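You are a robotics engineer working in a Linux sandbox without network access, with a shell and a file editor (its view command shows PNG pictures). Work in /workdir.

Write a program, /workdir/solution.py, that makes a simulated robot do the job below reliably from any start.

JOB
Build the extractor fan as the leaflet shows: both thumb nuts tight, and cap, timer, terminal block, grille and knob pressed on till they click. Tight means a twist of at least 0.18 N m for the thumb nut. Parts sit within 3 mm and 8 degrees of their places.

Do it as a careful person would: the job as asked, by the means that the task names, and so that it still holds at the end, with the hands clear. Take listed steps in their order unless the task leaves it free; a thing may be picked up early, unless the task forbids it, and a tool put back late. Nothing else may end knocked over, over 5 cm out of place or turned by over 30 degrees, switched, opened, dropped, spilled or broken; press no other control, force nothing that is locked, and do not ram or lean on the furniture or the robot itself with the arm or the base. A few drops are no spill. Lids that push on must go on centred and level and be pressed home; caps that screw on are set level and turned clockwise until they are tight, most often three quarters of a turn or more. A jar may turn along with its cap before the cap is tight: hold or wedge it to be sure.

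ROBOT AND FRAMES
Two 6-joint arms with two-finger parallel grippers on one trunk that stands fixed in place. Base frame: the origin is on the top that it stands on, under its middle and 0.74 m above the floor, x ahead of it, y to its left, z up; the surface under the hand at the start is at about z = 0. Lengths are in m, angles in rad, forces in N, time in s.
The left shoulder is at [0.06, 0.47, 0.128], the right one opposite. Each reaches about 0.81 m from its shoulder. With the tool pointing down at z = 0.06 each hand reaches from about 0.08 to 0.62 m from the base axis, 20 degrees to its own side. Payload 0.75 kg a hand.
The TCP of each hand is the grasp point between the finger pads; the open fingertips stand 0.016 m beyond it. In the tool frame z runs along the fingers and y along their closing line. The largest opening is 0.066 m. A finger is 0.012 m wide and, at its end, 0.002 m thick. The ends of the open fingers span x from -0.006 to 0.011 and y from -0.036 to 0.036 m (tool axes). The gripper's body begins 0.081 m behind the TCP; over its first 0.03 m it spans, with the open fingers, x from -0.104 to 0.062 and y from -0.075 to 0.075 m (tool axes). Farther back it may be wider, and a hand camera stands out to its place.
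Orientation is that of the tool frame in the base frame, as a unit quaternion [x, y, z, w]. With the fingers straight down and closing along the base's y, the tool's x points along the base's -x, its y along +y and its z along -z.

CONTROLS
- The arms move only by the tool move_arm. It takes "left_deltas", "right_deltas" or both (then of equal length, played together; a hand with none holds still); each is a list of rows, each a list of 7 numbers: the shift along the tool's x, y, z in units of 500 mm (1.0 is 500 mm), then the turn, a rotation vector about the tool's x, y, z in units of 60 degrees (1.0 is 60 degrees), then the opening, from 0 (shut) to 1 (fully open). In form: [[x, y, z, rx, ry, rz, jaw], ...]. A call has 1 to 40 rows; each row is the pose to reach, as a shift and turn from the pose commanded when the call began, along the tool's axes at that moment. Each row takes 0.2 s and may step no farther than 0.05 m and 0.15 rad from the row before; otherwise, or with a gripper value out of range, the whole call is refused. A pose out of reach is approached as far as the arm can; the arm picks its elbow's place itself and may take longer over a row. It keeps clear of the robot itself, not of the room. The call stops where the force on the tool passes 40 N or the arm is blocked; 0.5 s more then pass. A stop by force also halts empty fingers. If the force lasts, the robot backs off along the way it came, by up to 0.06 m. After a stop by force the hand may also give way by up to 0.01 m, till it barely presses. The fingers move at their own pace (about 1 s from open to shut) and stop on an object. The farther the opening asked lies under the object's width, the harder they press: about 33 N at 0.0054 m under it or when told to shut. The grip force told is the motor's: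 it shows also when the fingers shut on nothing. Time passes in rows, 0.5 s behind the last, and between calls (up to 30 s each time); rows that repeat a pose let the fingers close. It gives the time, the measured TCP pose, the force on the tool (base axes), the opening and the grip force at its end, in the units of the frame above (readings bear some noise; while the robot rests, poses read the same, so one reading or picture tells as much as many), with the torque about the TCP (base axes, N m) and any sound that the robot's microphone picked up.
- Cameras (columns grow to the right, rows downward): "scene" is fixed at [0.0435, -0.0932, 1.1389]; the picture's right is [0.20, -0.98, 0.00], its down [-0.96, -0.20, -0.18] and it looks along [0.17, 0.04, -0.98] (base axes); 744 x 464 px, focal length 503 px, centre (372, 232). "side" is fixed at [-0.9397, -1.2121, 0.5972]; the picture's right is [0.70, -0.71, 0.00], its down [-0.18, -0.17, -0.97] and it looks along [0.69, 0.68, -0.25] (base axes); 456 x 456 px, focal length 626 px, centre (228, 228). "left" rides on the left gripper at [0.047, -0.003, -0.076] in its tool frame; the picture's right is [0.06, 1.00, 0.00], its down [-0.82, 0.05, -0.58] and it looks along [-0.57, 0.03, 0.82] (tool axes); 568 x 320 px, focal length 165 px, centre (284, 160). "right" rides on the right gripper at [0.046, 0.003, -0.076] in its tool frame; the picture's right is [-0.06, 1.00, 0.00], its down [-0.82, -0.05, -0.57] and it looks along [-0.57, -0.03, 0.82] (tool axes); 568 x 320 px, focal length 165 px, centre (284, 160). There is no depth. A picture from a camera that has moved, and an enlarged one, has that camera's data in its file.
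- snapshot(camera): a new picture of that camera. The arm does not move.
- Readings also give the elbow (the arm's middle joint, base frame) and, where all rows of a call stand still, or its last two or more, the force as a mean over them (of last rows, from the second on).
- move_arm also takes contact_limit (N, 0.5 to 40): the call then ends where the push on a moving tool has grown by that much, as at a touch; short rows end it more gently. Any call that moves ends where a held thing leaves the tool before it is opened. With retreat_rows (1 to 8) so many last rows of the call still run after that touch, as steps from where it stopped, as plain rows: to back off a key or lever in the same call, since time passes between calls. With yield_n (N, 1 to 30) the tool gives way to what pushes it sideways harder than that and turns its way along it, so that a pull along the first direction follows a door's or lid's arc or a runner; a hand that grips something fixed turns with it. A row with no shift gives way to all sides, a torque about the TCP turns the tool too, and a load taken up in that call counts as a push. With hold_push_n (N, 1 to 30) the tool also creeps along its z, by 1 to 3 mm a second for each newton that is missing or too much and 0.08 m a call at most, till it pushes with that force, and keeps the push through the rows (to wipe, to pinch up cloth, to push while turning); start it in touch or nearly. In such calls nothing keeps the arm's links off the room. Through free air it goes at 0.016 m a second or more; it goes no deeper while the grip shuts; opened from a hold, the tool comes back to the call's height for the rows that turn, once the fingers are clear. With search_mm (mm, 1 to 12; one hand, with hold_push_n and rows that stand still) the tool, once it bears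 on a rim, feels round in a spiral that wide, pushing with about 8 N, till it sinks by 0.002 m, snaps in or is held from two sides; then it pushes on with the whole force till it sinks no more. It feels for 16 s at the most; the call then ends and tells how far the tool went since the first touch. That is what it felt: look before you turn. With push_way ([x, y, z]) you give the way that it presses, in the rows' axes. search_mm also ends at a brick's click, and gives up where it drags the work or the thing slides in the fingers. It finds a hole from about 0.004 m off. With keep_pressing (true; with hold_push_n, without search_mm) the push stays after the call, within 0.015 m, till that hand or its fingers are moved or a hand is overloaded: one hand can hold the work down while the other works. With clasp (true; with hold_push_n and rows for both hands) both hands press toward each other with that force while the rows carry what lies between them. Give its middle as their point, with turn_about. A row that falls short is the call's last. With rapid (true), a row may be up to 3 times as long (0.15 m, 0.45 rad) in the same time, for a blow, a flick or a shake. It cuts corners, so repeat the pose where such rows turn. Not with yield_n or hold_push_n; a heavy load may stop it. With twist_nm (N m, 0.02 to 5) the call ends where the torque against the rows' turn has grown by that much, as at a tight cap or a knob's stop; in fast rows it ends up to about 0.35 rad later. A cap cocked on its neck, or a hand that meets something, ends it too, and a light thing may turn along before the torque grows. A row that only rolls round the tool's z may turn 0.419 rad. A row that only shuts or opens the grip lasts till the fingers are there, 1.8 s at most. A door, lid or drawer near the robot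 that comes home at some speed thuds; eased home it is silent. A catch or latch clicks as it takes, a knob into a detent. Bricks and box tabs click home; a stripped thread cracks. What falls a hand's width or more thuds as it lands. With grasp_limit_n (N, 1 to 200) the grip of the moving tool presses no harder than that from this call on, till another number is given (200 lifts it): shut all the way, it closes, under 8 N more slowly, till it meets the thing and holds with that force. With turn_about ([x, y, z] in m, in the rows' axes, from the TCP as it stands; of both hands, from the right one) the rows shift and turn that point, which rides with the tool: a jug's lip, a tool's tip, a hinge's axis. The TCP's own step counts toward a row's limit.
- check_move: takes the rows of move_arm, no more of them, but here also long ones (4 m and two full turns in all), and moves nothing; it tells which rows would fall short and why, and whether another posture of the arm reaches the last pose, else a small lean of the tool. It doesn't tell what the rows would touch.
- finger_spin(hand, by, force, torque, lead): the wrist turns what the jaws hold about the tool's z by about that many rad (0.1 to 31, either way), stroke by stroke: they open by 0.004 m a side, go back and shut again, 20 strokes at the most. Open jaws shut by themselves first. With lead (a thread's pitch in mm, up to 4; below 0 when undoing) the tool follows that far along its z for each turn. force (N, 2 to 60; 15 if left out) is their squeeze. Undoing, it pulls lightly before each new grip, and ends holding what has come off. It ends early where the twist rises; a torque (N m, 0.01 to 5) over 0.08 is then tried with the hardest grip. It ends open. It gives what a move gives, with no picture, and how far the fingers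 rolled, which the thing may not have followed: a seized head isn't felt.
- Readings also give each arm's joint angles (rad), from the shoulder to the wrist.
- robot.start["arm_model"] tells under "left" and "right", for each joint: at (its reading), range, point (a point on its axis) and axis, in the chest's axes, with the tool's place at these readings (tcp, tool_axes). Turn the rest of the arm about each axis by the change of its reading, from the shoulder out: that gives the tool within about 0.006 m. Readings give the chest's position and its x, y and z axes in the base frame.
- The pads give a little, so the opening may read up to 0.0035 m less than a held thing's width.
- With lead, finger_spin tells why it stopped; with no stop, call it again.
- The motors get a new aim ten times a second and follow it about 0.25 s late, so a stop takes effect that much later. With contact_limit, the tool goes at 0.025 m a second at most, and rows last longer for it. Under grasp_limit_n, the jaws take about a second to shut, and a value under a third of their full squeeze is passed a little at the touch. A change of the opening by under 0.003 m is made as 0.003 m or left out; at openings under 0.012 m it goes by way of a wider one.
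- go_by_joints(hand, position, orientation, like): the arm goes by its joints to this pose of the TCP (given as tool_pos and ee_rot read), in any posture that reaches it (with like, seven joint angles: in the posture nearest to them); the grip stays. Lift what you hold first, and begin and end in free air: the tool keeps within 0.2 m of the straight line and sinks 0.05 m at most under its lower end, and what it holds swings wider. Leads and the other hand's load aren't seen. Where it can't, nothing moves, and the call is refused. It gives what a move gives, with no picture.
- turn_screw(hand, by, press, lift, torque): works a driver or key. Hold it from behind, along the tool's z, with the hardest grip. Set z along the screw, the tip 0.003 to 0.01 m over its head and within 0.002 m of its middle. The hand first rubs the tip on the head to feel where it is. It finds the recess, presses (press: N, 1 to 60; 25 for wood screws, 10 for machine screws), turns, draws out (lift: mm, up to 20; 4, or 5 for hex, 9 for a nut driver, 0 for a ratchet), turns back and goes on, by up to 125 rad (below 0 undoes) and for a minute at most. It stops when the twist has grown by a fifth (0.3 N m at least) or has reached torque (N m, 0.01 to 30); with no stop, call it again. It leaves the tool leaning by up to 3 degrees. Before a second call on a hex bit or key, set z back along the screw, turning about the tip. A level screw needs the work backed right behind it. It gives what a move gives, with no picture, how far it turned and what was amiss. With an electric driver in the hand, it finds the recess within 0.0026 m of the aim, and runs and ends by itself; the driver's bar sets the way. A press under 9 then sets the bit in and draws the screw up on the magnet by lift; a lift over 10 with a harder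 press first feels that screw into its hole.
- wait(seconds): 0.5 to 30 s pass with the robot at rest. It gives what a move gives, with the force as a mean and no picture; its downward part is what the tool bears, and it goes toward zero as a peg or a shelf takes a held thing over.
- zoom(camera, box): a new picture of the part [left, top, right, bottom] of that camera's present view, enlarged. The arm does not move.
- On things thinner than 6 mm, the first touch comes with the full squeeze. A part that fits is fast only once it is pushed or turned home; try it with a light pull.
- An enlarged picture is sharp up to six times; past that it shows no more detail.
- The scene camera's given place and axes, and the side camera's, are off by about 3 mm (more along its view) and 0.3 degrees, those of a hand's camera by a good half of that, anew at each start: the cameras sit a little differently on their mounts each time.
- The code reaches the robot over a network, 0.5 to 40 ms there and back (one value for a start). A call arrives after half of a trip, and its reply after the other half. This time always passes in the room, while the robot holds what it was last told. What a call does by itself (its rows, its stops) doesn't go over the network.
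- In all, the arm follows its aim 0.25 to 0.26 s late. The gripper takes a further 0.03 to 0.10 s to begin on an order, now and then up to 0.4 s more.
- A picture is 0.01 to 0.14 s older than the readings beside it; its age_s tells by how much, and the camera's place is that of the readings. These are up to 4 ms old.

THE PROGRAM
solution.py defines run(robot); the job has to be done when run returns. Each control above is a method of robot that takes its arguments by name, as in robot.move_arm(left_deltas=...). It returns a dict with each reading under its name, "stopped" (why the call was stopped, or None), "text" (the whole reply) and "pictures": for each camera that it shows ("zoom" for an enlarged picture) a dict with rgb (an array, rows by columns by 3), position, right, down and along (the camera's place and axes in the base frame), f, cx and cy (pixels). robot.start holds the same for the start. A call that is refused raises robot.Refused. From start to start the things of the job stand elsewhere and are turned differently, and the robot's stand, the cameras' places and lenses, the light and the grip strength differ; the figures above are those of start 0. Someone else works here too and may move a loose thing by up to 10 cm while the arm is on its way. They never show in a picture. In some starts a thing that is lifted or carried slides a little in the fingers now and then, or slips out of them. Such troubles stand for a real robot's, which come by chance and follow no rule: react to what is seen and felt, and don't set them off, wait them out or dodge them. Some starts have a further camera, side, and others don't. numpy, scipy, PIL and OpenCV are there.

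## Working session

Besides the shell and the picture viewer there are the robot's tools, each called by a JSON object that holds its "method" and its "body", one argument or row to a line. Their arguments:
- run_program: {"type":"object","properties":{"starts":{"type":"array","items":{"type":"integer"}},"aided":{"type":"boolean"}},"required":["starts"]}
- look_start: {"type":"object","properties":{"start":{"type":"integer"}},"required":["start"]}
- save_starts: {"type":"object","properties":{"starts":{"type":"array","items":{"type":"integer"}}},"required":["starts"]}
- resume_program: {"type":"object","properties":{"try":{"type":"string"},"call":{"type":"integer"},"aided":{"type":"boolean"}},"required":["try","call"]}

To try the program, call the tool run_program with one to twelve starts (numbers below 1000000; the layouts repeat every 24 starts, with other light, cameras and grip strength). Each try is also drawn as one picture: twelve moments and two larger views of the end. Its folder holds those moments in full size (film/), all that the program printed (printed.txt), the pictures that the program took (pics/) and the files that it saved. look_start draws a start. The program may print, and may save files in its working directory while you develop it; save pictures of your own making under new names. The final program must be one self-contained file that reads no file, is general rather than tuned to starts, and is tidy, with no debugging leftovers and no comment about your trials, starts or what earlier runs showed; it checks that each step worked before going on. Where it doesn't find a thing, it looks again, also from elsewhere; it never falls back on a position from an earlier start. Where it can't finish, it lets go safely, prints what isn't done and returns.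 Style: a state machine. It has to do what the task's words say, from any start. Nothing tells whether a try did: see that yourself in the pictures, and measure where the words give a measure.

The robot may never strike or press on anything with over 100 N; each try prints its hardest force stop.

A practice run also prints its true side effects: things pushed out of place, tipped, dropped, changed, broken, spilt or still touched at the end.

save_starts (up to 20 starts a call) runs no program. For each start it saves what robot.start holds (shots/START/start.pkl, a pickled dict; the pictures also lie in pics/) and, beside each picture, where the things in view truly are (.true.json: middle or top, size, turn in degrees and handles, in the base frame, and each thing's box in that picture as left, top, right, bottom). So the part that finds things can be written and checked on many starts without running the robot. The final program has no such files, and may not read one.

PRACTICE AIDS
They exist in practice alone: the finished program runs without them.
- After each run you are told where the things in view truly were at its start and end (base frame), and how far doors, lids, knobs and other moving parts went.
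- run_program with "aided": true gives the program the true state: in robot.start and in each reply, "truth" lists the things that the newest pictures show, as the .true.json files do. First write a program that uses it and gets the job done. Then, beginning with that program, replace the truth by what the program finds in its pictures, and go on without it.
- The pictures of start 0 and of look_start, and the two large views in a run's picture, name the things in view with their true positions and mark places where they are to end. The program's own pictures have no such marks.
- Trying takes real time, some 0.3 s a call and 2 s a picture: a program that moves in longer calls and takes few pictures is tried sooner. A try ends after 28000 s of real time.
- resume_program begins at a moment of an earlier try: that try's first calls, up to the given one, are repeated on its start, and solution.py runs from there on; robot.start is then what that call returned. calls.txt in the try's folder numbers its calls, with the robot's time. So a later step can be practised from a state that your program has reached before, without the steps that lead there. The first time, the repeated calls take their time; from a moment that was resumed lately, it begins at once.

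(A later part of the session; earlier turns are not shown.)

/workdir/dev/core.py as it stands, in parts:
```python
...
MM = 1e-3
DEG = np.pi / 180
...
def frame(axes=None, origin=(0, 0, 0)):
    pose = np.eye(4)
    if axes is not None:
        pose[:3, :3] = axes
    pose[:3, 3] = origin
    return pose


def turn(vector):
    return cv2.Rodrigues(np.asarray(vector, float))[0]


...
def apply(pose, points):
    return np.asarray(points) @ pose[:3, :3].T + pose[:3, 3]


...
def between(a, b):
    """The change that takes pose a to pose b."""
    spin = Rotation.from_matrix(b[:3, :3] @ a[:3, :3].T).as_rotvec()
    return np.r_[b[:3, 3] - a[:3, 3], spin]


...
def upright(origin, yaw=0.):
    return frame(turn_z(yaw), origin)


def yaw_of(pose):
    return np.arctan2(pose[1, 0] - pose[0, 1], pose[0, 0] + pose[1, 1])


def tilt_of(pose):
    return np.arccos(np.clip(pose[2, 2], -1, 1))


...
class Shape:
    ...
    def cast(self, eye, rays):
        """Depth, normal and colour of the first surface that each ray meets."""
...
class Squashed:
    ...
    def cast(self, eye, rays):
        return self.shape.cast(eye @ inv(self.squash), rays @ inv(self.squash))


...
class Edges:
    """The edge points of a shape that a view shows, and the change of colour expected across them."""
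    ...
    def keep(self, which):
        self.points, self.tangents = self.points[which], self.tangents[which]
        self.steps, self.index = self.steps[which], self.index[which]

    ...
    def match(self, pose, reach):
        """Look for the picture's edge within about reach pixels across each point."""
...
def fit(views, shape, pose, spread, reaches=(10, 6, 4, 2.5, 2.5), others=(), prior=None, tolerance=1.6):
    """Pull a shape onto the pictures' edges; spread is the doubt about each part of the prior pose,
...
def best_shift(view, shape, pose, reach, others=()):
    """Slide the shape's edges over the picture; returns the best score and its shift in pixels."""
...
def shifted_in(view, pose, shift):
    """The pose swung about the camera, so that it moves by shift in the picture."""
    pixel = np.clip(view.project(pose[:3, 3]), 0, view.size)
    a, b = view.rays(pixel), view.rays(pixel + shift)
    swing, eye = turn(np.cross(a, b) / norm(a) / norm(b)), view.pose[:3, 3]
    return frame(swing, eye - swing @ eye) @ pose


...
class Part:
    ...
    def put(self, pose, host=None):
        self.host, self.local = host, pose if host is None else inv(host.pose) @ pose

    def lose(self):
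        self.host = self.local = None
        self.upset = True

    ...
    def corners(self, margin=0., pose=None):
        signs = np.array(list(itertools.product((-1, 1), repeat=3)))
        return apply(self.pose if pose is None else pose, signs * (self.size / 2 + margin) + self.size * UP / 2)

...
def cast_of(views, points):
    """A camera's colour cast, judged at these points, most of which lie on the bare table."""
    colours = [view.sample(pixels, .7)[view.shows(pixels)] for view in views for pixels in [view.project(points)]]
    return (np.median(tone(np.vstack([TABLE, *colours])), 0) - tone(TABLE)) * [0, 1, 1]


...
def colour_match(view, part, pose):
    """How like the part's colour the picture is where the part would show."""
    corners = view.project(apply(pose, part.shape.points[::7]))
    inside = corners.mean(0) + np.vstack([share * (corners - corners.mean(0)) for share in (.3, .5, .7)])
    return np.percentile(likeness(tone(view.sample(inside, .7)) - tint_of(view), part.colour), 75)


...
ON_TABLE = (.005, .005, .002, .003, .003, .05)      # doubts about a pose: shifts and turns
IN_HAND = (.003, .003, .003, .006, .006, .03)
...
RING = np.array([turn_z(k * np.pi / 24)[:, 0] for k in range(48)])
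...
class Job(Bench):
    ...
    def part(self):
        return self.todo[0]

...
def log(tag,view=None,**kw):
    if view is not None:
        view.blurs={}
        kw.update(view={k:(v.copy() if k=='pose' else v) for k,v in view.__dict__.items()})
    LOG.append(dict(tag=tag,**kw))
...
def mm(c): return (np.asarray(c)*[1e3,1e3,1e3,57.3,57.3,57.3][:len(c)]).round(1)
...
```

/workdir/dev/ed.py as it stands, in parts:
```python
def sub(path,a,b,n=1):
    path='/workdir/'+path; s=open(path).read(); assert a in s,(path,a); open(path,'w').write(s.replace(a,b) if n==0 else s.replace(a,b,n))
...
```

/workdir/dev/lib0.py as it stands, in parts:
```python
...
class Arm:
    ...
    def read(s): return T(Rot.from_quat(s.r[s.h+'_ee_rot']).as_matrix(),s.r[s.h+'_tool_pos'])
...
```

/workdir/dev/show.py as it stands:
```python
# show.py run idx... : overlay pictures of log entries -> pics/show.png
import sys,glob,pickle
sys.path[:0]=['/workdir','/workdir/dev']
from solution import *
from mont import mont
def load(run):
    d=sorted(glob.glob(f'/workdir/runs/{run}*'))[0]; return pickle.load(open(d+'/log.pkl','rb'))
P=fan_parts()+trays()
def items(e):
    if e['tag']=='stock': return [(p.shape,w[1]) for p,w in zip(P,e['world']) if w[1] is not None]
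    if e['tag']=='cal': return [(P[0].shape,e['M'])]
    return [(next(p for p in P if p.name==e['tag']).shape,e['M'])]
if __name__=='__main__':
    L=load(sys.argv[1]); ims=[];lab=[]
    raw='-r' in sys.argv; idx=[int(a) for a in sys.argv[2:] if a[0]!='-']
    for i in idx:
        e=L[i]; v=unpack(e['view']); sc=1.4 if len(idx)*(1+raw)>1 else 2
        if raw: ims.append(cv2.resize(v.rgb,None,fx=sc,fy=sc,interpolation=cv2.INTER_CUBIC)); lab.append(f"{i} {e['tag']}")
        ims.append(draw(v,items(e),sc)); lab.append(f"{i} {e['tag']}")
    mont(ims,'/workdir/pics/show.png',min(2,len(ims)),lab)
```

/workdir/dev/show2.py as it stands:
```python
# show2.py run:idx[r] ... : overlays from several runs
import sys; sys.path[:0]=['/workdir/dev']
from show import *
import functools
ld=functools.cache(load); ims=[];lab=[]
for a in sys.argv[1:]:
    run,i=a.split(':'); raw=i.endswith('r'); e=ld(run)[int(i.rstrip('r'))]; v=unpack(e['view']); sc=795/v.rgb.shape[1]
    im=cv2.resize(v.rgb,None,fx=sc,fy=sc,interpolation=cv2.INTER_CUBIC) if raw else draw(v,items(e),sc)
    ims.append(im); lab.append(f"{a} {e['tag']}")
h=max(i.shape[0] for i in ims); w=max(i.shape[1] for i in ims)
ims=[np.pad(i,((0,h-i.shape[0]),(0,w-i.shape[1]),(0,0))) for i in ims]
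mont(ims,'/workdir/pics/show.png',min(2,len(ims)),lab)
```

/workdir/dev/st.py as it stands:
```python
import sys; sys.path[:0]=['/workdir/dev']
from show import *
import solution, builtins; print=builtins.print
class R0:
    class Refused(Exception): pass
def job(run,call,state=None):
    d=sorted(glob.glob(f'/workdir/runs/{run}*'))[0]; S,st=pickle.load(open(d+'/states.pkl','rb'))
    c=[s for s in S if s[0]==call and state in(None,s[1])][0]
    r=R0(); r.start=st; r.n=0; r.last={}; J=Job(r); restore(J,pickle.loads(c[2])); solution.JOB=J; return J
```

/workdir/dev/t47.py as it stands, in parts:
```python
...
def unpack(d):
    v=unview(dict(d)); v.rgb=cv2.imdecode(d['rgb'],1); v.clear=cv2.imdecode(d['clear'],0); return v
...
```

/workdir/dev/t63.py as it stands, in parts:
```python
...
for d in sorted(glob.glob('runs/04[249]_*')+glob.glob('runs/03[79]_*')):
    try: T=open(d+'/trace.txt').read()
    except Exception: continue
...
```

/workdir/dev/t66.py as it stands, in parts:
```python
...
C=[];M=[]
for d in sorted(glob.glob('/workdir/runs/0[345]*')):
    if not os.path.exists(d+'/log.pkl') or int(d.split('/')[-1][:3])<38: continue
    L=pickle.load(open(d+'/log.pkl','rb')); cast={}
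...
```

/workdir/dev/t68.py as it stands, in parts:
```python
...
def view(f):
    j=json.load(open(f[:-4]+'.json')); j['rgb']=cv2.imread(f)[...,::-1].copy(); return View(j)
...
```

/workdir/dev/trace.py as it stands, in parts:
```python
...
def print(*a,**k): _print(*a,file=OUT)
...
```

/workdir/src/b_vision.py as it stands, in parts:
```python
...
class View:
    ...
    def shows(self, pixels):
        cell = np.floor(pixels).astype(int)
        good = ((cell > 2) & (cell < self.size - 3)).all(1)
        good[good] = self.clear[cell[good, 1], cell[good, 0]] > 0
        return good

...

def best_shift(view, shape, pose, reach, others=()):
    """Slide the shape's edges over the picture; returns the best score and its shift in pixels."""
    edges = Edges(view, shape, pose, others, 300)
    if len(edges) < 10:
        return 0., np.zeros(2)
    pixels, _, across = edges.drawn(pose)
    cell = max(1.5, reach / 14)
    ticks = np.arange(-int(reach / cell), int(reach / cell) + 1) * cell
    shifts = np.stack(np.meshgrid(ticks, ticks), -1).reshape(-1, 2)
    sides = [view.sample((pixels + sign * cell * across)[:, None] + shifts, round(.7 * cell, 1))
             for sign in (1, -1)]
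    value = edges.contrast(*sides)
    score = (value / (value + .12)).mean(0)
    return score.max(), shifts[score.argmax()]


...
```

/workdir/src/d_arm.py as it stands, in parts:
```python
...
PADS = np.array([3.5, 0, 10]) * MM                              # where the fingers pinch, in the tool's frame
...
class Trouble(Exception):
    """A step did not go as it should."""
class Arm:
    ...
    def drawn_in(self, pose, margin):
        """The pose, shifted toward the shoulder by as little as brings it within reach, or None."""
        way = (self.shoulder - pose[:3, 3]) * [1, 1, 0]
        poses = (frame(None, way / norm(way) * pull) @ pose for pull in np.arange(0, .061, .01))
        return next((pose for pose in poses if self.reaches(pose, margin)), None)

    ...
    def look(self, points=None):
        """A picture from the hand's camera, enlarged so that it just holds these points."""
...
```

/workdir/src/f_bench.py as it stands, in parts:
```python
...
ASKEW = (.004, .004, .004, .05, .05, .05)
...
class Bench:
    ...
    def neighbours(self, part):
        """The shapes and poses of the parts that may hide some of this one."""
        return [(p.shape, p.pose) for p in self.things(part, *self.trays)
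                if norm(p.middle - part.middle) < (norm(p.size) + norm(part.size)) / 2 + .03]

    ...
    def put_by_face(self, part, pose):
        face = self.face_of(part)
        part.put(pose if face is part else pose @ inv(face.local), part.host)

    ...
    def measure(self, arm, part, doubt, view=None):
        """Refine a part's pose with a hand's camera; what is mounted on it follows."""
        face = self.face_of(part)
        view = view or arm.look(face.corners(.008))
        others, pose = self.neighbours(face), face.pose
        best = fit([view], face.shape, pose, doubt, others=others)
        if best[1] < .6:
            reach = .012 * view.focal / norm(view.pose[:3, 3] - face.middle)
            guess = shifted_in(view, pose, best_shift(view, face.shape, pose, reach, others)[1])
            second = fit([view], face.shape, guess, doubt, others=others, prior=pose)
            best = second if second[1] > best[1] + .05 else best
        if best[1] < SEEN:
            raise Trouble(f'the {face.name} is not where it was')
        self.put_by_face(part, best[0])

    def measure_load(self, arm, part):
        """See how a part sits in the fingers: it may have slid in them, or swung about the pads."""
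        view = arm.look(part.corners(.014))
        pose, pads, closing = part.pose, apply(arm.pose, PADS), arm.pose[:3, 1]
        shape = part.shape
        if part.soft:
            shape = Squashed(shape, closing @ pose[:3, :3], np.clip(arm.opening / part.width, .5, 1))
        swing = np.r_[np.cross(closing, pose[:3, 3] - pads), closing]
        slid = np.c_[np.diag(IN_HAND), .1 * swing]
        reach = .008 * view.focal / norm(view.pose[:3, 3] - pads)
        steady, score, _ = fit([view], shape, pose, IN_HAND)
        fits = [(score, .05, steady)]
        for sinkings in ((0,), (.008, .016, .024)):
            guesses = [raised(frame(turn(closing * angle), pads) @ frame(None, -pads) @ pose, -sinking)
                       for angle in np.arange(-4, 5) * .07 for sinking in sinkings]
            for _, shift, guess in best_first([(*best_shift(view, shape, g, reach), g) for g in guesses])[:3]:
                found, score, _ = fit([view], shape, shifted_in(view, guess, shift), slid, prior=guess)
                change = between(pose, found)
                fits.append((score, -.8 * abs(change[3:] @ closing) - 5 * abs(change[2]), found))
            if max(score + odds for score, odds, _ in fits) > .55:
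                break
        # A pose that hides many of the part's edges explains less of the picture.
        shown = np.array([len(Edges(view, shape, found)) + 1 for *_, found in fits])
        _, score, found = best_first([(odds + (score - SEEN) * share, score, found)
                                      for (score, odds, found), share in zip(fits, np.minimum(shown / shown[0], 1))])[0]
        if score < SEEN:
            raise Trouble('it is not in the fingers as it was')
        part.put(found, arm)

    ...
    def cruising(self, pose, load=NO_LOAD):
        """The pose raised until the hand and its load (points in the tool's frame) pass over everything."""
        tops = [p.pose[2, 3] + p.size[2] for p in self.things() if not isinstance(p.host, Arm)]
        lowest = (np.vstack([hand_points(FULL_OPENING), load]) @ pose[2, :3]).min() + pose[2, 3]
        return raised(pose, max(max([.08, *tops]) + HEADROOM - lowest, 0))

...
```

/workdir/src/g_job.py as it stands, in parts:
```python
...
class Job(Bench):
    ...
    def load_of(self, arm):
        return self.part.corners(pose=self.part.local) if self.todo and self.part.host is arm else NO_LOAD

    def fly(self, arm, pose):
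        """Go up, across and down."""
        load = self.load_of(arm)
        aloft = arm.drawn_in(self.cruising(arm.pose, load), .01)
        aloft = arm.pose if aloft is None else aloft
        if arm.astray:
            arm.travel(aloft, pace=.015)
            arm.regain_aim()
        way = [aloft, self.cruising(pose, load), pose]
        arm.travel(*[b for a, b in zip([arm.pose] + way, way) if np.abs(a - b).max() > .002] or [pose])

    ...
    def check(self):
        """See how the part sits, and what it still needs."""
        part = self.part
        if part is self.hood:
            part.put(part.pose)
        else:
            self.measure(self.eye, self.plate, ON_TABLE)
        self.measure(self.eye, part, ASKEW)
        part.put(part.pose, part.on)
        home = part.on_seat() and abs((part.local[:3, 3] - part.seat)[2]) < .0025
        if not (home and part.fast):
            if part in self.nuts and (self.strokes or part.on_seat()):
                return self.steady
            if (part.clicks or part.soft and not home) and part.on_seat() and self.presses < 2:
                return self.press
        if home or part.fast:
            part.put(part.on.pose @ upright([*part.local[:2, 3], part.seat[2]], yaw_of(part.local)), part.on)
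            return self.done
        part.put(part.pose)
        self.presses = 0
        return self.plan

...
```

View /workdir/pics/show.png

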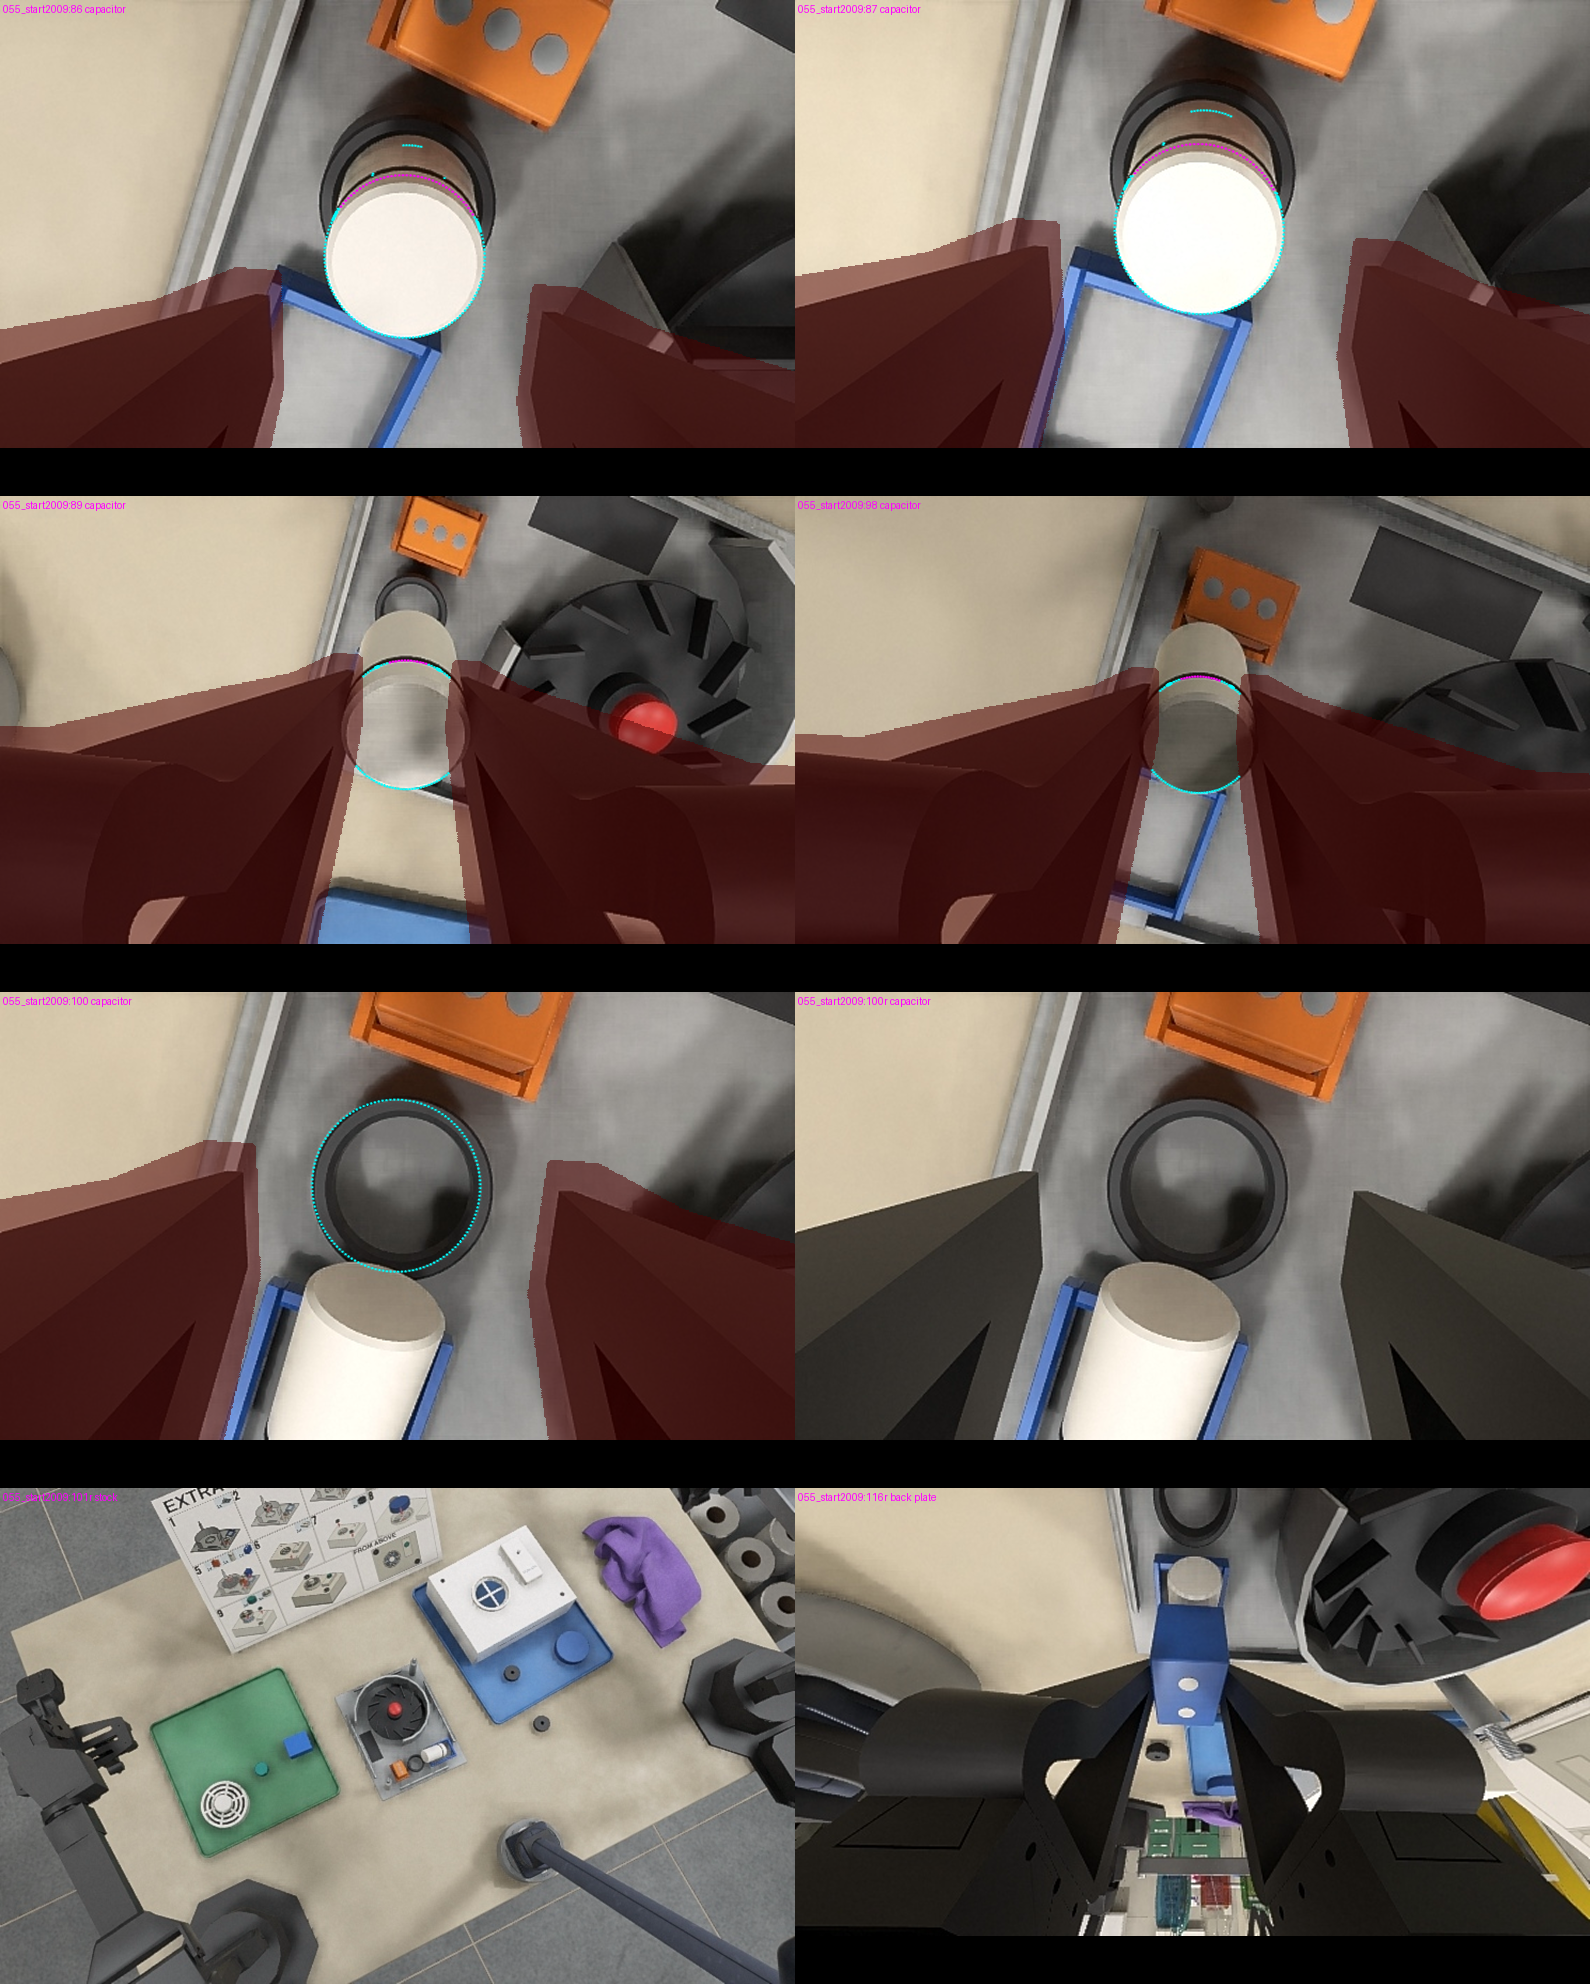

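```bash
cd /workdir && grep -n "def capacitor_shape" -A8 src/c_shapes.py; grep -n "def plate_shape" -A32 src/c_shapes.py; cat > dev/t71.py <<'P'
import sys; sys.path[:0]=['/workdir/dev']
from st import *
import os,re
out=[]
for d in sorted(glob.glob('/workdir/runs/0[345]*')):
    if not os.path.exists(d+'/trace.txt') or int(d.split('/')[-1][:3])<38: continue
    T=open(d+'/trace.txt').read().split('\n'); L=pickle.load(open(d+'/log.pkl','rb')); cast={}
    for side in('left','right'):
        E=[e for e in L if e['tag']=='cal' and e['side']==side]
        if E: cast[side]=cast_of([unpack(e['view']) for e in E],apply(E[-1]['M'],.14*RING))
    for k,l in enumerate(T):
        m=re.match(r'\[(\d+)\] check (.*) t=',l)
        if not m: continue
        j=k+1; last=None
        while j<len(T) and T[j].startswith(' '):
            if T[j].split()[0]=='see' and m[2] in T[j]: last=T[j]
            j+=1
        if not last: continue
        i=int(last.split()[1]); e=L[i]; nxt=T[j] if j<len(T) else ''
        v=unpack(e['view']); side='left' if (inv(v.tool)@v.pose)[1,3]<0 else 'right'; v.cast=cast.get(side,np.array([0,0,.03]))
        p=P[e['i']]; on=e['world'][P.index(p.on)][1]; l=inv(on)@e['M']
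        out.append(dict(run=d.split('/')[-1],i=i,name=p.name,k=e['i'],off=(l[:3,3]-p.seat)/MM,tilt=tilt_of(l)/DEG,c=colour_match(v,p,e['M']),nxt=nxt,line=last,e=e,cast=v.cast))
pickle.dump(out,open('/tmp/checks.pkl','wb'))
for n in dict.fromkeys(o['name'] for o in out):
    O=[o for o in out if o['name']==n]
    print(n,len(O),'aside',np.percentile([norm(o['off'][:2]) for o in O],[50,90,100]).round(1),'tilt',np.percentile([o['tilt'] for o in O],[50,90,100]).round(1),'colour',np.percentile([o['c'] for o in O],[0,2,10,50]).round(2))
for o in out:
    if 'plan' in o['nxt'] or o['c']<.25 or 'not' in o['nxt']: print(o['run'],o['i'],o['name'],o['off'].round(1),round(o['tilt'],1),round(o['c'],2),o['nxt'][:40])
P
python dev/t71.py
```

```text
58:def capacitor_shape():
59-    sleeve = (190, 190, 175)
60-    profile = [(11, 0), (11, 28.4, (30, 30, 30)), (11, 30, sleeve), (11, 37.4, WHITE), (0, 37.4)]
61-    return Shape(.5).lathe(profile, sleeve)
62-
63-
64-def terminal_shape():
65-    return Shape(.6).box(0, 0, 23.6, 15.6, .2, 27.8, ORANGE)
66-
11:def plate_shape():
12-    shape = Shape(2).box(0, 0, 198.4, 158.6, 4.5, 6, FLOOR)
13-    shape.box(7, -58, 53.3, 21.4, 6, 6.4, (70, 70, 70), edges='top')
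14-    shape.lathe([(24.75, 6), (24.75, 13.1), (21.4, 13.1), (21.4, 6)], GREY, *AXIS)
15-    shape.lathe([(14.3, 6), (14.3, 16.2), (11.4, 16.2), (11.4, 6)], DARK, 66, -2)
16-    scroll = [turn_z((18 * k - 10) * DEG)[:2, 0] * (52.45 + k) + AXIS for k in range(16)]
17-    for a, b in zip(scroll, scroll[1:]):
18-        shape.box(*(a + b) / 2, norm(b - a) + .4, 2.9, 6, 44.5, GREY, np.arctan2(*(b - a)[::-1]), 'ridge')
19-    for stud in STUDS:
20-        post = [(5.9, 6), (5.9, 64.1), (2.95, 64.1, ANY), (2.95, 79.2), (2, 80.2), (0, 80.2)]
21-        shape.lathe(post, GREY, *stud, soft=(2, 3))
22-    for sign in (1, -1):
23-        shape.box(0, sign * 73.3, 120, 2.2, 6, 13.3, GREY).box(sign * 93.3, 0, 2.2, 90, 6, 13.3, GREY)
24-        for y, dx, dy, colour in ((43, 26.7, 40.7, BLUE), (-33, 24.7, 16.7, ORANGE)):
25-            shape.box(66 + sign * (dx + 3.1) / 2, y, 3.1, dy + 6.2, 6, 14.1, colour)
26-            shape.box(66, y + sign * (dy + 3.1) / 2, dx + 6.2, 3.1, 6, 14.1, colour)
27-    return shape
28-
29-
30-def hood_shape():
31-    shape = Shape(1.5).box(0, 0, 200, 160, 0, 62, WHITE)
32-    shape.box(52, 24, 35.5, 84, 62, 76, WHITE, edges='top foot')
33-    shape.lathe([(33.25, 62), (33.25, 69), (29.6, 69), (29.6, 62)], WHITE, *AXIS)
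34-    shape.lathe([(25.3, 62.05), (0, 62.05)], DARK, *AXIS)
35-    for yaw in (0, np.pi / 2):
36-        shape.box(*AXIS, 50.6, 3.8, 59, 62.1, WHITE, yaw, 'ridge')
37-    for stud in STUDS:
38-        shape.lathe([(3.85, 62.05), (0, 62.05)], DARK, *stud)
39-    return shape.lathe([(2.9, 76), (2.9, 84.3), (2.2, 85), (0, 85)], GREY, *KNOB_SHAFT, soft=(1,))
40-
41-
42-def motor_shape():
43-    shape = Shape(.7).lathe([(21, 0), (21, 13.4, (80, 60, 20)), (21, 16)], ANY)
terminal block 74 aside [0.4 1.3 3.6] tilt [1.2 2.2 5.1] colour [0.52 0.54 0.61 0.69]
capacitor 74 aside [0.3 0.7 3.6] tilt [1.  1.3 7.5] colour [0.3  0.58 0.68 0.93]
timer 72 aside [0.7 2.2 3.5] tilt [1.3 4.1 4.8] colour [0.55 0.7  0.84 0.96]
hood 72 aside [1.  1.4 1.7] tilt [0.2 0.3 0.3] colour [0.8  0.82 0.86 0.9 ]
thumb nut 149 aside [0.7 1.3 1.8] tilt [0.3 0.6 3.9] colour [0.16 0.61 0.76 0.94]
filter pad 85 aside [0.8 1.4 5.1] tilt [0.3 1.4 8.3] colour [0.67 0.7  0.78 0.86]
knob 73 aside [0.5 0.6 1.4] tilt [0.6 0.9 1.4] colour [0.21 0.27 0.45 0.91]
grille 72 aside [0.1 0.2 1.2] tilt [0.2 0.4 0.6] colour [0.71 0.82 0.9  0.95]
motor 75 aside [0.5 0.6 2.6] tilt [0.2 0.4 4.2] colour [0.76 0.79 0.81 0.88]
impeller 72 aside [0.4 0.6 1.1] tilt [1.1 1.2 1.4] colour [0.73 0.85 0.88 0.93]
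cap 72 aside [0.2 0.3 0.9] tilt [0.8 1.  1.2] colour [0.34 0.37 0.42 0.92]
039_start63 32 motor [ 1.4 -1.5  2.6] 0.4 0.87 [93] plan motor t=172
039_start64 162 thumb nut [0.5 1.1 9.3] 0.7 0.16 thumb nut: the thumb nut is not where it
043_start79 25 filter pad [0.3 2.  4.7] 7.1 0.95 [905] plan filter pad t=1558
044_start105 285 filter pad [2.9 1.6 1.3] 4.3 0.92 [1089] plan filter pad t=1976
044_start105 297 filter pad [4.9 1.3 4.8] 2.1 0.87 [1133] plan filter pad t=2019
044_start105 305 filter pad [2.5 2.2 1.5] 3.8 0.93 [1159] plan filter pad t=2047
044_start105 313 filter pad [2.1 1.6 2.1] 3.7 0.91 [1191] plan filter pad t=2081
046_start105 16 filter pad [-1.2  1.4  7.1] 8.3 0.92 [920] plan filter pad t=1555
046_start105 24 filter pad [1.3 0.  5.2] 1.5 0.96 [946] plan filter pad t=1581
049_start121 32 motor [-1.7  1.9  4.1] 4.2 0.89 [101] plan motor t=187
050_start129 189 filter pad [-0.9  0.8  4.8] 7.2 0.86 [857] plan filter pad t=1458
050_start132 207 knob [-0.3 -0.1 -0.1] 1.4 0.21 knob: in place
050_start133 218 filter pad [-1.   1.   4.6] 7.9 0.73 [993] plan filter pad t=1637
055_start2003 36 motor [ 1.2 -2.2  4. ] 0.6 0.88 [114] plan motor t=188
055_start2009 86 capacitor [-1.5  3.3  0.8] 7.5 0.94 [292] plan capacitor t=460
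```

```bash
cd /workdir && cat > dev/t72.py <<'P'
import sys; sys.path[:0]=['/workdir/dev']
from st import *
out=pickle.load(open('/tmp/checks.pkl','rb'))
def bare(view,p,M,host,H):
    edges,shown=(Edges(view,host.shape,H,o) for o in ((),[(p.shape,M)]))
    edges.keep(~np.isin(edges.index,shown.index))
    if len(edges)<5: return 0,len(edges)
    edges.match(H,4)
    return edges.weight.mean(),len(edges)
for o in out:
    e=o['e']; v=unpack(e['view']); v.cast=o['cast']; p=P[o['k']]; h=P.index(p.on); H=e['world'][h][1]
    o['bare']=bare(v,p,e['M'],p.on,H)
    others=[(q.shape,w[1]) for q,w in zip(P[:13],e['world']) if w[1] is not None and q is not p and w[2]!='arm' and norm(w[1][:3,3]-e['M'][:3,3])<.2]
    seat=H@upright(p.seat,yaw_of(inv(H)@e['M']))
    pose,s,_=fit([v],p.shape,seat,ON_TABLE,others=others); o['seat']=(s,(inv(H)@pose)[:3,3]-p.seat)
    o['free']=max(float(x) for x in o['line'].split('[')[0].split()[-2:] if x[0].isdigit() and '.' in x)
for n in dict.fromkeys(o['name'] for o in out):
    O=[o for o in out if o['name']==n]
    print(n,len(O),'bare',np.percentile([o['bare'][0] for o in O],[50,90,98,100]).round(2),'n',np.percentile([o['bare'][1] for o in O],[0,50]),'seat-free',np.percentile([o['seat'][0]-o['free'] for o in O],[0,10,50,100]).round(2))
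for o in out:
    if 'plan' in o['nxt'] or 'not' in o['nxt'] or o['run']=='055_start2009' or o['bare'][0]>.55: print(o['run'],o['i'],o['name'],o['off'].round(1),round(o['tilt'],1),'bare %.2f %d'%o['bare'],'free %.2f seat %.2f'%(o['free'],o['seat'][0]),mm(o['seat'][1]),o['nxt'][:30])
P
python dev/t72.py; python dev/show2.py 055_start2009:80 055_start2009:84 055_start2009:88 055_start2009:92
```

```text
bash: 16241 Killed                     python dev/t72.py
```

View /workdir/pics/show.png

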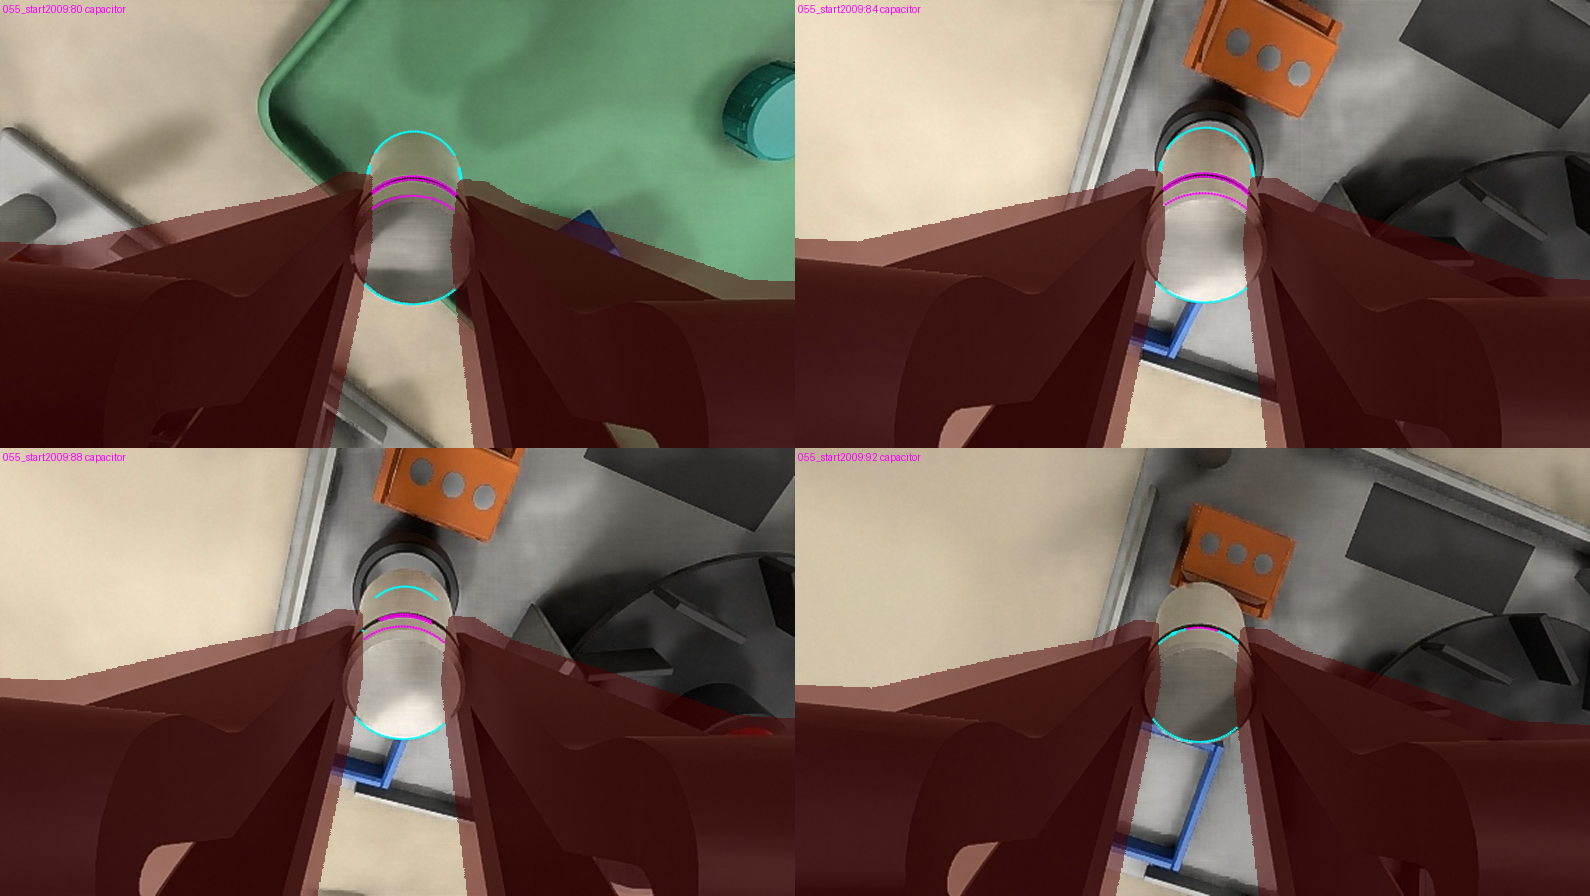

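```bash
cd /workdir && free -m | head -2; ls -la /tmp/checks.pkl; ps aux --sort=-rss | head -4 | cut -c1-150; sed -i 's/^for o in out:\n    e=o/XX/' dev/t72.py; python - <<'P'
s=open('/workdir/dev/t72.py').read()
s=s.replace("for o in out:\n    e=o['e'];","import resource; resource.setrlimit(resource.RLIMIT_AS,(3<<30,3<<30))\nfor o in out:\n    LAST.clear(); e=o.pop('e');")
open('/workdir/dev/t72.py','w').write(s)
P
time python dev/t72.py
```

```text
               total        used        free      shared  buff/cache   available
Mem:            3984         354        3546          13         314        3629
-rw-r--r-- 1 agent agent 56157152 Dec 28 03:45 /tmp/checks.pkl
USER       PID %CPU %MEM    VSZ   RSS TTY      STAT START   TIME COMMAND
root         1  0.7  0.3  68312 14632 ?        S<Ll Dec27   9:03 /process_api --firecracker-init --addr 0.0.0.0:2024 --max-ws-buffer-size 32768 --bloc
agent    16273  0.0  0.1   7112  4228 ?        R    03:48   0:00 ps aux --sort=-rss
terminal block 74 bare [0.11 0.15 0.2  0.3 ] n [61.  67.5] seat-free [-0.07 -0.05 -0.02  0.18]
capacitor 74 bare [0.22 0.3  0.34 0.78] n [50. 80.] seat-free [-0.07 -0.02 -0.01  0.11]
timer 72 bare [0.32 0.35 0.38 0.38] n [116. 157.] seat-free [-0.1  -0.05 -0.01  0.06]
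hood 72 bare [0.13 0.15 0.16 0.16] n [732. 742.] seat-free [-0.01 -0.01  0.    0.01]
thumb nut 149 bare [0.21 0.28 0.35 0.43] n [ 76. 117.] seat-free [-0.29 -0.01 -0.    0.02]
filter pad 85 bare [0.27 0.29 0.31 0.32] n [404. 437.] seat-free [-0.32 -0.02 -0.01  0.02]
knob 73 bare [0.02 0.07 0.1  0.23] n [21. 31.] seat-free [-0.03 -0.02 -0.01  0.02]
grille 72 bare [0.43 0.49 0.52 0.53] n [286. 325.] seat-free [-0.01 -0.01 -0.    0.01]
motor 75 bare [0.5  0.54 0.56 0.57] n [111. 136.] seat-free [-0.06 -0.01 -0.    0.17]
impeller 72 bare [0.22 0.26 0.27 0.28] n [424. 455.] seat-free [-0.05 -0.04 -0.02  0.01]
cap 72 bare [0.19 0.22 0.24 0.24] n [196. 218.] seat-free [-0.05 -0.04 -0.02 -0.01]
039_start63 32 motor [ 1.4 -1.5  2.6] 0.4 bare 0.48 138 free 0.70 seat 0.84 [ 0.4 -0.3  0.2] [93] plan motor t=172
039_start64 162 thumb nut [0.5 1.1 9.3] 0.7 bare 0.07 245 free 0.23 seat 0.09 [-2.  -0.8 -0.6] thumb nut: the thumb nut is no
043_start79 25 filter pad [0.3 2.  4.7] 7.1 bare 0.15 442 free 0.94 seat 0.74 [0.3 0.1 6.1] [905] plan filter pad t=1558
044_start105 285 filter pad [2.9 1.6 1.3] 4.3 bare 0.17 412 free 0.95 seat 0.77 [3.6 1.7 2. ] [1089] plan filter pad t=1976
044_start105 297 filter pad [4.9 1.3 4.8] 2.1 bare 0.20 421 free 0.82 seat 0.84 [4.7 2.1 3.6] [1133] plan filter pad t=2019
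044_start105 305 filter pad [2.5 2.2 1.5] 3.8 bare 0.17 404 free 0.95 seat 0.81 [3.1 2.6 1.6] [1159] plan filter pad t=2047
044_start105 313 filter pad [2.1 1.6 2.1] 3.7 bare 0.17 416 free 0.95 seat 0.84 [2.6 2.2 1.9] [1191] plan filter pad t=2081
046_start105 16 filter pad [-1.2  1.4  7.1] 8.3 bare 0.16 448 free 0.95 seat 0.78 [0.6 0.6 8. ] [920] plan filter pad t=1555
046_start105 24 filter pad [1.3 0.  5.2] 1.5 bare 0.21 461 free 0.88 seat 0.87 [1.6 0.1 5.4] [946] plan filter pad t=1581
049_start111 32 motor [ 0.4 -0.4 -0.3] 0.1 bare 0.57 135 free 0.91 seat 0.90 [ 0.4 -0.4 -0.3] motor: in place
049_start121 32 motor [-1.7  1.9  4.1] 4.2 bare 0.21 111 free 0.47 seat 0.41 [-1.2  1.   1. ] [101] plan motor t=187
050_start129 32 motor [ 0.2 -0.5 -0.2] 0.1 bare 0.55 135 free 0.90 seat 0.90 [ 0.1 -0.6 -0.2] motor: in place
050_start129 189 filter pad [-0.9  0.8  4.8] 7.2 bare 0.18 449 free 0.95 seat 0.80 [-0.2 -0.4  5.9] [857] plan filter pad t=1458
050_start133 218 filter pad [-1.   1.   4.6] 7.9 bare 0.18 442 free 0.94 seat 0.62 [ 0.4 -0.5  6.3] [993] plan filter pad t=1637
055_start2003 36 motor [ 1.2 -2.2  4. ] 0.6 bare 0.55 141 free 0.70 seat 0.87 [-0.2 -0.4 -0.3] [114] plan motor t=188
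055_start2007 32 motor [ 0.2 -0.5 -0.4] 0.1 bare 0.56 136 free 0.92 seat 0.92 [ 0.2 -0.5 -0.4] motor: in place
055_start2009 32 motor [ 0.5  0.1 -0.2] 0.2 bare 0.50 136 free 0.90 seat 0.89 [ 0.5  0.  -0.2] motor: in place
055_start2009 42 impeller [-0.5  0.3  0.1] 1.1 bare 0.24 459 free 0.83 seat 0.81 [-0.5  0.3  0.1] impeller: in place
055_start2009 52 cap [-0.1  0.3  1.1] 0.7 bare 0.19 222 free 0.95 seat 0.93 [-0.1  0.3  1.1] cap: in place
055_start2009 76 terminal block [ 0.5 -1.3  0.9] 2.2 bare 0.15 77 free 0.84 seat 0.86 [ 0.  -0.2  0.4] terminal block: in place
055_start2009 86 capacitor [-1.5  3.3  0.8] 7.5 bare 0.14 72 free 0.80 seat 0.91 [ 0.1 -0.3 -0.3] [292] plan capacitor t=460
055_start2009 100 capacitor [ 1.1 -1.2  2.4] 1.9 bare 0.78 63 free 0.70 seat 0.63 [ 0.1 -0.4 -1.2] capacitor: in place
real	0m35.360s
user	0m32.396s
sys	0m3.151s
```

```bash
cd /workdir && cat > dev/t73.py <<'P'
import sys; sys.path[:0]=['/workdir/dev']
from st import *
L=load('055_start2009')
for i in (88,89):
    e=L[i]; view=unpack(e['view']); part=P[e['i']]; pose=e['before']; T=e['load']; pads=apply(T,PADS); closing=T[:3,1]; shape=part.shape
    swing = np.r_[np.cross(closing, pose[:3, 3] - pads), closing]; slid = np.c_[np.diag(IN_HAND), .1 * swing]
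    reach = .008 * view.focal / norm(view.pose[:3, 3] - pads)
    steady, score, _ = fit([view], shape, pose, IN_HAND); print(i,'steady',round(score,2),len(Edges(view,shape,steady)))
    for angle in np.arange(-4,5)*.07:
        g=frame(turn(closing * angle), pads) @ frame(None, -pads) @ pose; s,shift=best_shift(view,shape,g,reach)
        found, score, _ = fit([view], shape, shifted_in(view, g, shift), slid, prior=g)
        print('  ',round(angle/DEG),'shift %.2f fit %.2f n %d swing %.1f'%(s,score,len(Edges(view,shape,found)),between(pose,found)[3:]@closing/DEG), len(Edges(view,shape,g)))
P
python dev/t73.py
```

```text
88 steady 0.55 145
   -16 shift 0.72 fit 0.93 n 66 swing -13.9 66
   -12 shift 0.71 fit 0.95 n 97 swing -12.6 99
   -8 shift 0.66 fit 0.93 n 69 swing -7.4 68
   -4 shift 0.66 fit 0.82 n 70 swing -4.8 83
   0 shift 0.45 fit 0.93 n 71 swing -4.6 142
   4 shift 0.50 fit 0.82 n 214 swing 7.7 188
   8 shift 0.58 fit 0.81 n 231 swing 14.0 203
   12 shift 0.62 fit 0.80 n 232 swing 14.2 214
   16 shift 0.56 fit 0.81 n 232 swing 14.3 225
89 steady 0.52 153
   -16 shift 0.67 fit 0.94 n 101 swing -13.1 69
   -12 shift 0.71 fit 0.94 n 101 swing -12.3 101
   -8 shift 0.67 fit 0.92 n 69 swing -8.5 70
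   -4 shift 0.53 fit 0.92 n 68 swing -6.9 89
   0 shift 0.41 fit 0.91 n 72 swing -5.5 149
   4 shift 0.42 fit 0.82 n 212 swing 7.6 194
   8 shift 0.59 fit 0.82 n 212 swing 7.6 211
   12 shift 0.48 fit 0.82 n 212 swing 7.6 224
   16 shift 0.48 fit 0.61 n 232 swing 13.7 233
```

```bash
cd /workdir && cp -r src dev/src_055 && python - <<'P'
import sys; sys.path[:0]=['dev']
from ed import sub
sub('src/f_bench.py',"for g in guesses])[:3]:","for g in guesses])[:9]:")
sub('src/f_bench.py','''        """Refine a part's pose with a hand's camera; what is mounted on it follows."""''',
 '''        """Refine a part's pose with a hand's camera; what is mounted on it follows. Returns the fit's score."""''')
sub('src/f_bench.py','''        self.put_by_face(part, best[0])

''','''        self.put_by_face(part, best[0])
        return best[1]

    def measure_seated(self, arm, part):
        """See how a part sits on its seat, and that it is not the empty seat that looks like it."""
        view, base = arm.look(part.corners(.008)), part.on.pose
        score = self.measure(arm, part, ASKEW, view)
        seat = base @ upright(part.seat, yaw_of(inv(base) @ part.pose))
        pose, level_score, _ = fit([view], part.shape, seat, ON_TABLE, others=self.neighbours(part))
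        part.put(pose if level_score > score + .05 else part.pose, part.on)
        if showing_through(view, part.on.shape, base, (part.shape, part.pose)) > max(score, level_score, .7) - .05:
            part.lose()
            raise Trouble('its seat is empty')

''')
sub('src/b_vision.py','''def best_shift(''','''def showing_through(view, shape, pose, cover):
    """Of the shape's edges that cover (a shape and its pose) should hide, the share that the picture shows."""
    edges = Edges(view, shape, pose)
    edges.keep(~np.isin(edges.index, Edges(view, shape, pose, [cover]).index))
    if len(edges) < 12:
        return 0.
    edges.match(pose, 4)
    return edges.weight.mean()


def best_shift(''')
sub('src/g_job.py','''        self.measure(self.eye, part, ASKEW)
        part.put(part.pose, part.on)
''','''        self.measure_seated(self.eye, part)
''')
sub('src/g_job.py','''        way = [aloft, self.cruising(pose, load), pose]
''','''        way = [aloft, self.overhead(arm, pose), pose]
''')
sub('src/g_job.py','''    def fly(self, arm, pose):
        """Go up, across and down."""
        load = self.load_of(arm)
        aloft = arm.drawn_in(self.cruising(arm.pose, load), .01)
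        aloft = arm.pose if aloft is None else aloft
''','''    def overhead(self, arm, pose):
        """The pose at cruising height, if the arm reaches that or a place near it."""
        aloft = arm.drawn_in(self.cruising(pose, self.load_of(arm)), .01)
        return pose if aloft is None else aloft

    def fly(self, arm, pose):
        """Go up, across and down."""
        aloft = self.overhead(arm, arm.pose)
''')
P
sed -n 52,150p src/g_job.py
```

```text
        return self.part.corners(pose=self.part.local) if self.todo and self.part.host is arm else NO_LOAD

    def overhead(self, arm, pose):
        """The pose at cruising height, if the arm reaches that or a place near it."""
        aloft = arm.drawn_in(self.cruising(pose, self.load_of(arm)), .01)
        return pose if aloft is None else aloft

    def fly(self, arm, pose):
        """Go up, across and down."""
        aloft = self.overhead(arm, arm.pose)
        if arm.astray:
            arm.travel(aloft, pace=.015)
            arm.regain_aim()
        way = [aloft, self.overhead(arm, pose), pose]
        arm.travel(*[b for a, b in zip([arm.pose] + way, way) if np.abs(a - b).max() > .002] or [pose])

    def park(self, *arms):
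        for arm in arms:
            if np.abs(arm.pose - PARKED[arm.side]).max() > .05:
                self.fly(arm, PARKED[arm.side])

    def engage(self, arm):
        """Put this arm to work, and the other out of its way."""
        self.arm = self.eye = arm
        self.park(self.other(arm))
        return arm

    def take_up(self, arm, part, tool, opening):
        """Come down over a part, look once more, grip it and lift it a little."""
        grip, above = inv(part.pose) @ tool, max(.04, part.size[2] - part.pinch[2] + .01)
        arm.jaw = opening
        self.fly(arm, raised(tool, above))
        self.measure(arm, part, ON_TABLE)
        if norm((part.pose @ grip - tool)[:3, 3]) > .004:
            arm.travel(raised(part.pose @ grip, above))
        arm.settle(raised(part.pose @ grip, .007), .002)
        arm.settle(part.pose @ grip, MM)
        arm.grip(0, SOFT_SQUEEZE if part.soft else 200)
        width = part.width_along(grip[:3, 1])
        if not max(width - (.02 if part.soft else .005), .001) < arm.opening < width + .0035:
            raise Trouble('the fingers did not close on it')
        self.taken_from, self.held_at, self.held_width = part.pose, apply(grip, PADS), arm.opening
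        part.put(part.pose, arm)
        arm.travel(raised(arm.pose, .028), pace=.01)
        self.check_load(arm, part)

    def check_load(self, arm, part):
        self.measure_load(arm, part)
        if norm(apply(part.local, self.held_at) - PADS) > .008:
            raise Trouble('it has slid in the fingers')

    def carry_over(self, arm, part, pose):
        """Bring the held part high over this pose, and see how it has come through."""
        self.fly(arm, self.cruising(pose @ inv(part.local), self.load_of(arm)))
        self.check_load(arm, part)

    def released(self, arm, part):
        """The opening that lets a part go."""
        return FULL_OPENING if part.soft else min(arm.opening + .01, FULL_OPENING)

    def let_go(self, arm, part):
        """Open the fingers and draw them up. The pad is let go above its collar, in which they would wedge."""
        held, opening = arm.opening, self.released(arm, part)
        if part.soft:
            rim = self.floor_under(part.middle + (part.width / 2 + .002) * RING, part)[:, 2].max()
            arm.rise_to(rim + TIP[2] + .0045)
        arm.relax()
        arm.grip(opening)
        if arm.opening < opening - .004:
            arm.grip(held)
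            with contextlib.suppress(Trouble):      # the robot stops once, when it feels the wedged thing go
                arm.rise_to(arm.pose[2, 3] + .003)
            arm.rise_to(arm.pose[2, 3] + .006)
            arm.grip(opening)
        arm.travel(raised(arm.pose, .045), pace=.01)

    def set_down(self, arm, part, pose):
        """From above, lower the held part to this pose: by sight if it shows in the fingers, else by touch."""
        arm.travel(raised(pose @ inv(part.local), .028))
        try:
            self.measure_load(arm, part)
        except Trouble:
            arm.lower_to_touch(.028)
        else:
            arm.settle(raised(pose @ inv(part.local), .002), .002)
            arm.push(max(part.pose[2, 3] - pose[2, 3], 0), 1.5)
        part.put(frame(pose[:3, :3], [*part.pose[:2, 3], pose[2, 3]]))
        self.let_go(arm, part)

    def put_back(self):
        """Return what is still held to where it was taken from, and open the hands."""
        arm, part = self.arm, self.part
        if part.host is arm:
            arm.take(self.robot.wait(seconds=1.))
            if arm.opening > max(.7 * self.held_width, .001):
                self.park(self.other(arm))
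                self.fly(arm, raised(self.taken_from @ inv(part.local), .028))
                self.set_down(arm, part, self.taken_from)
            else:
```

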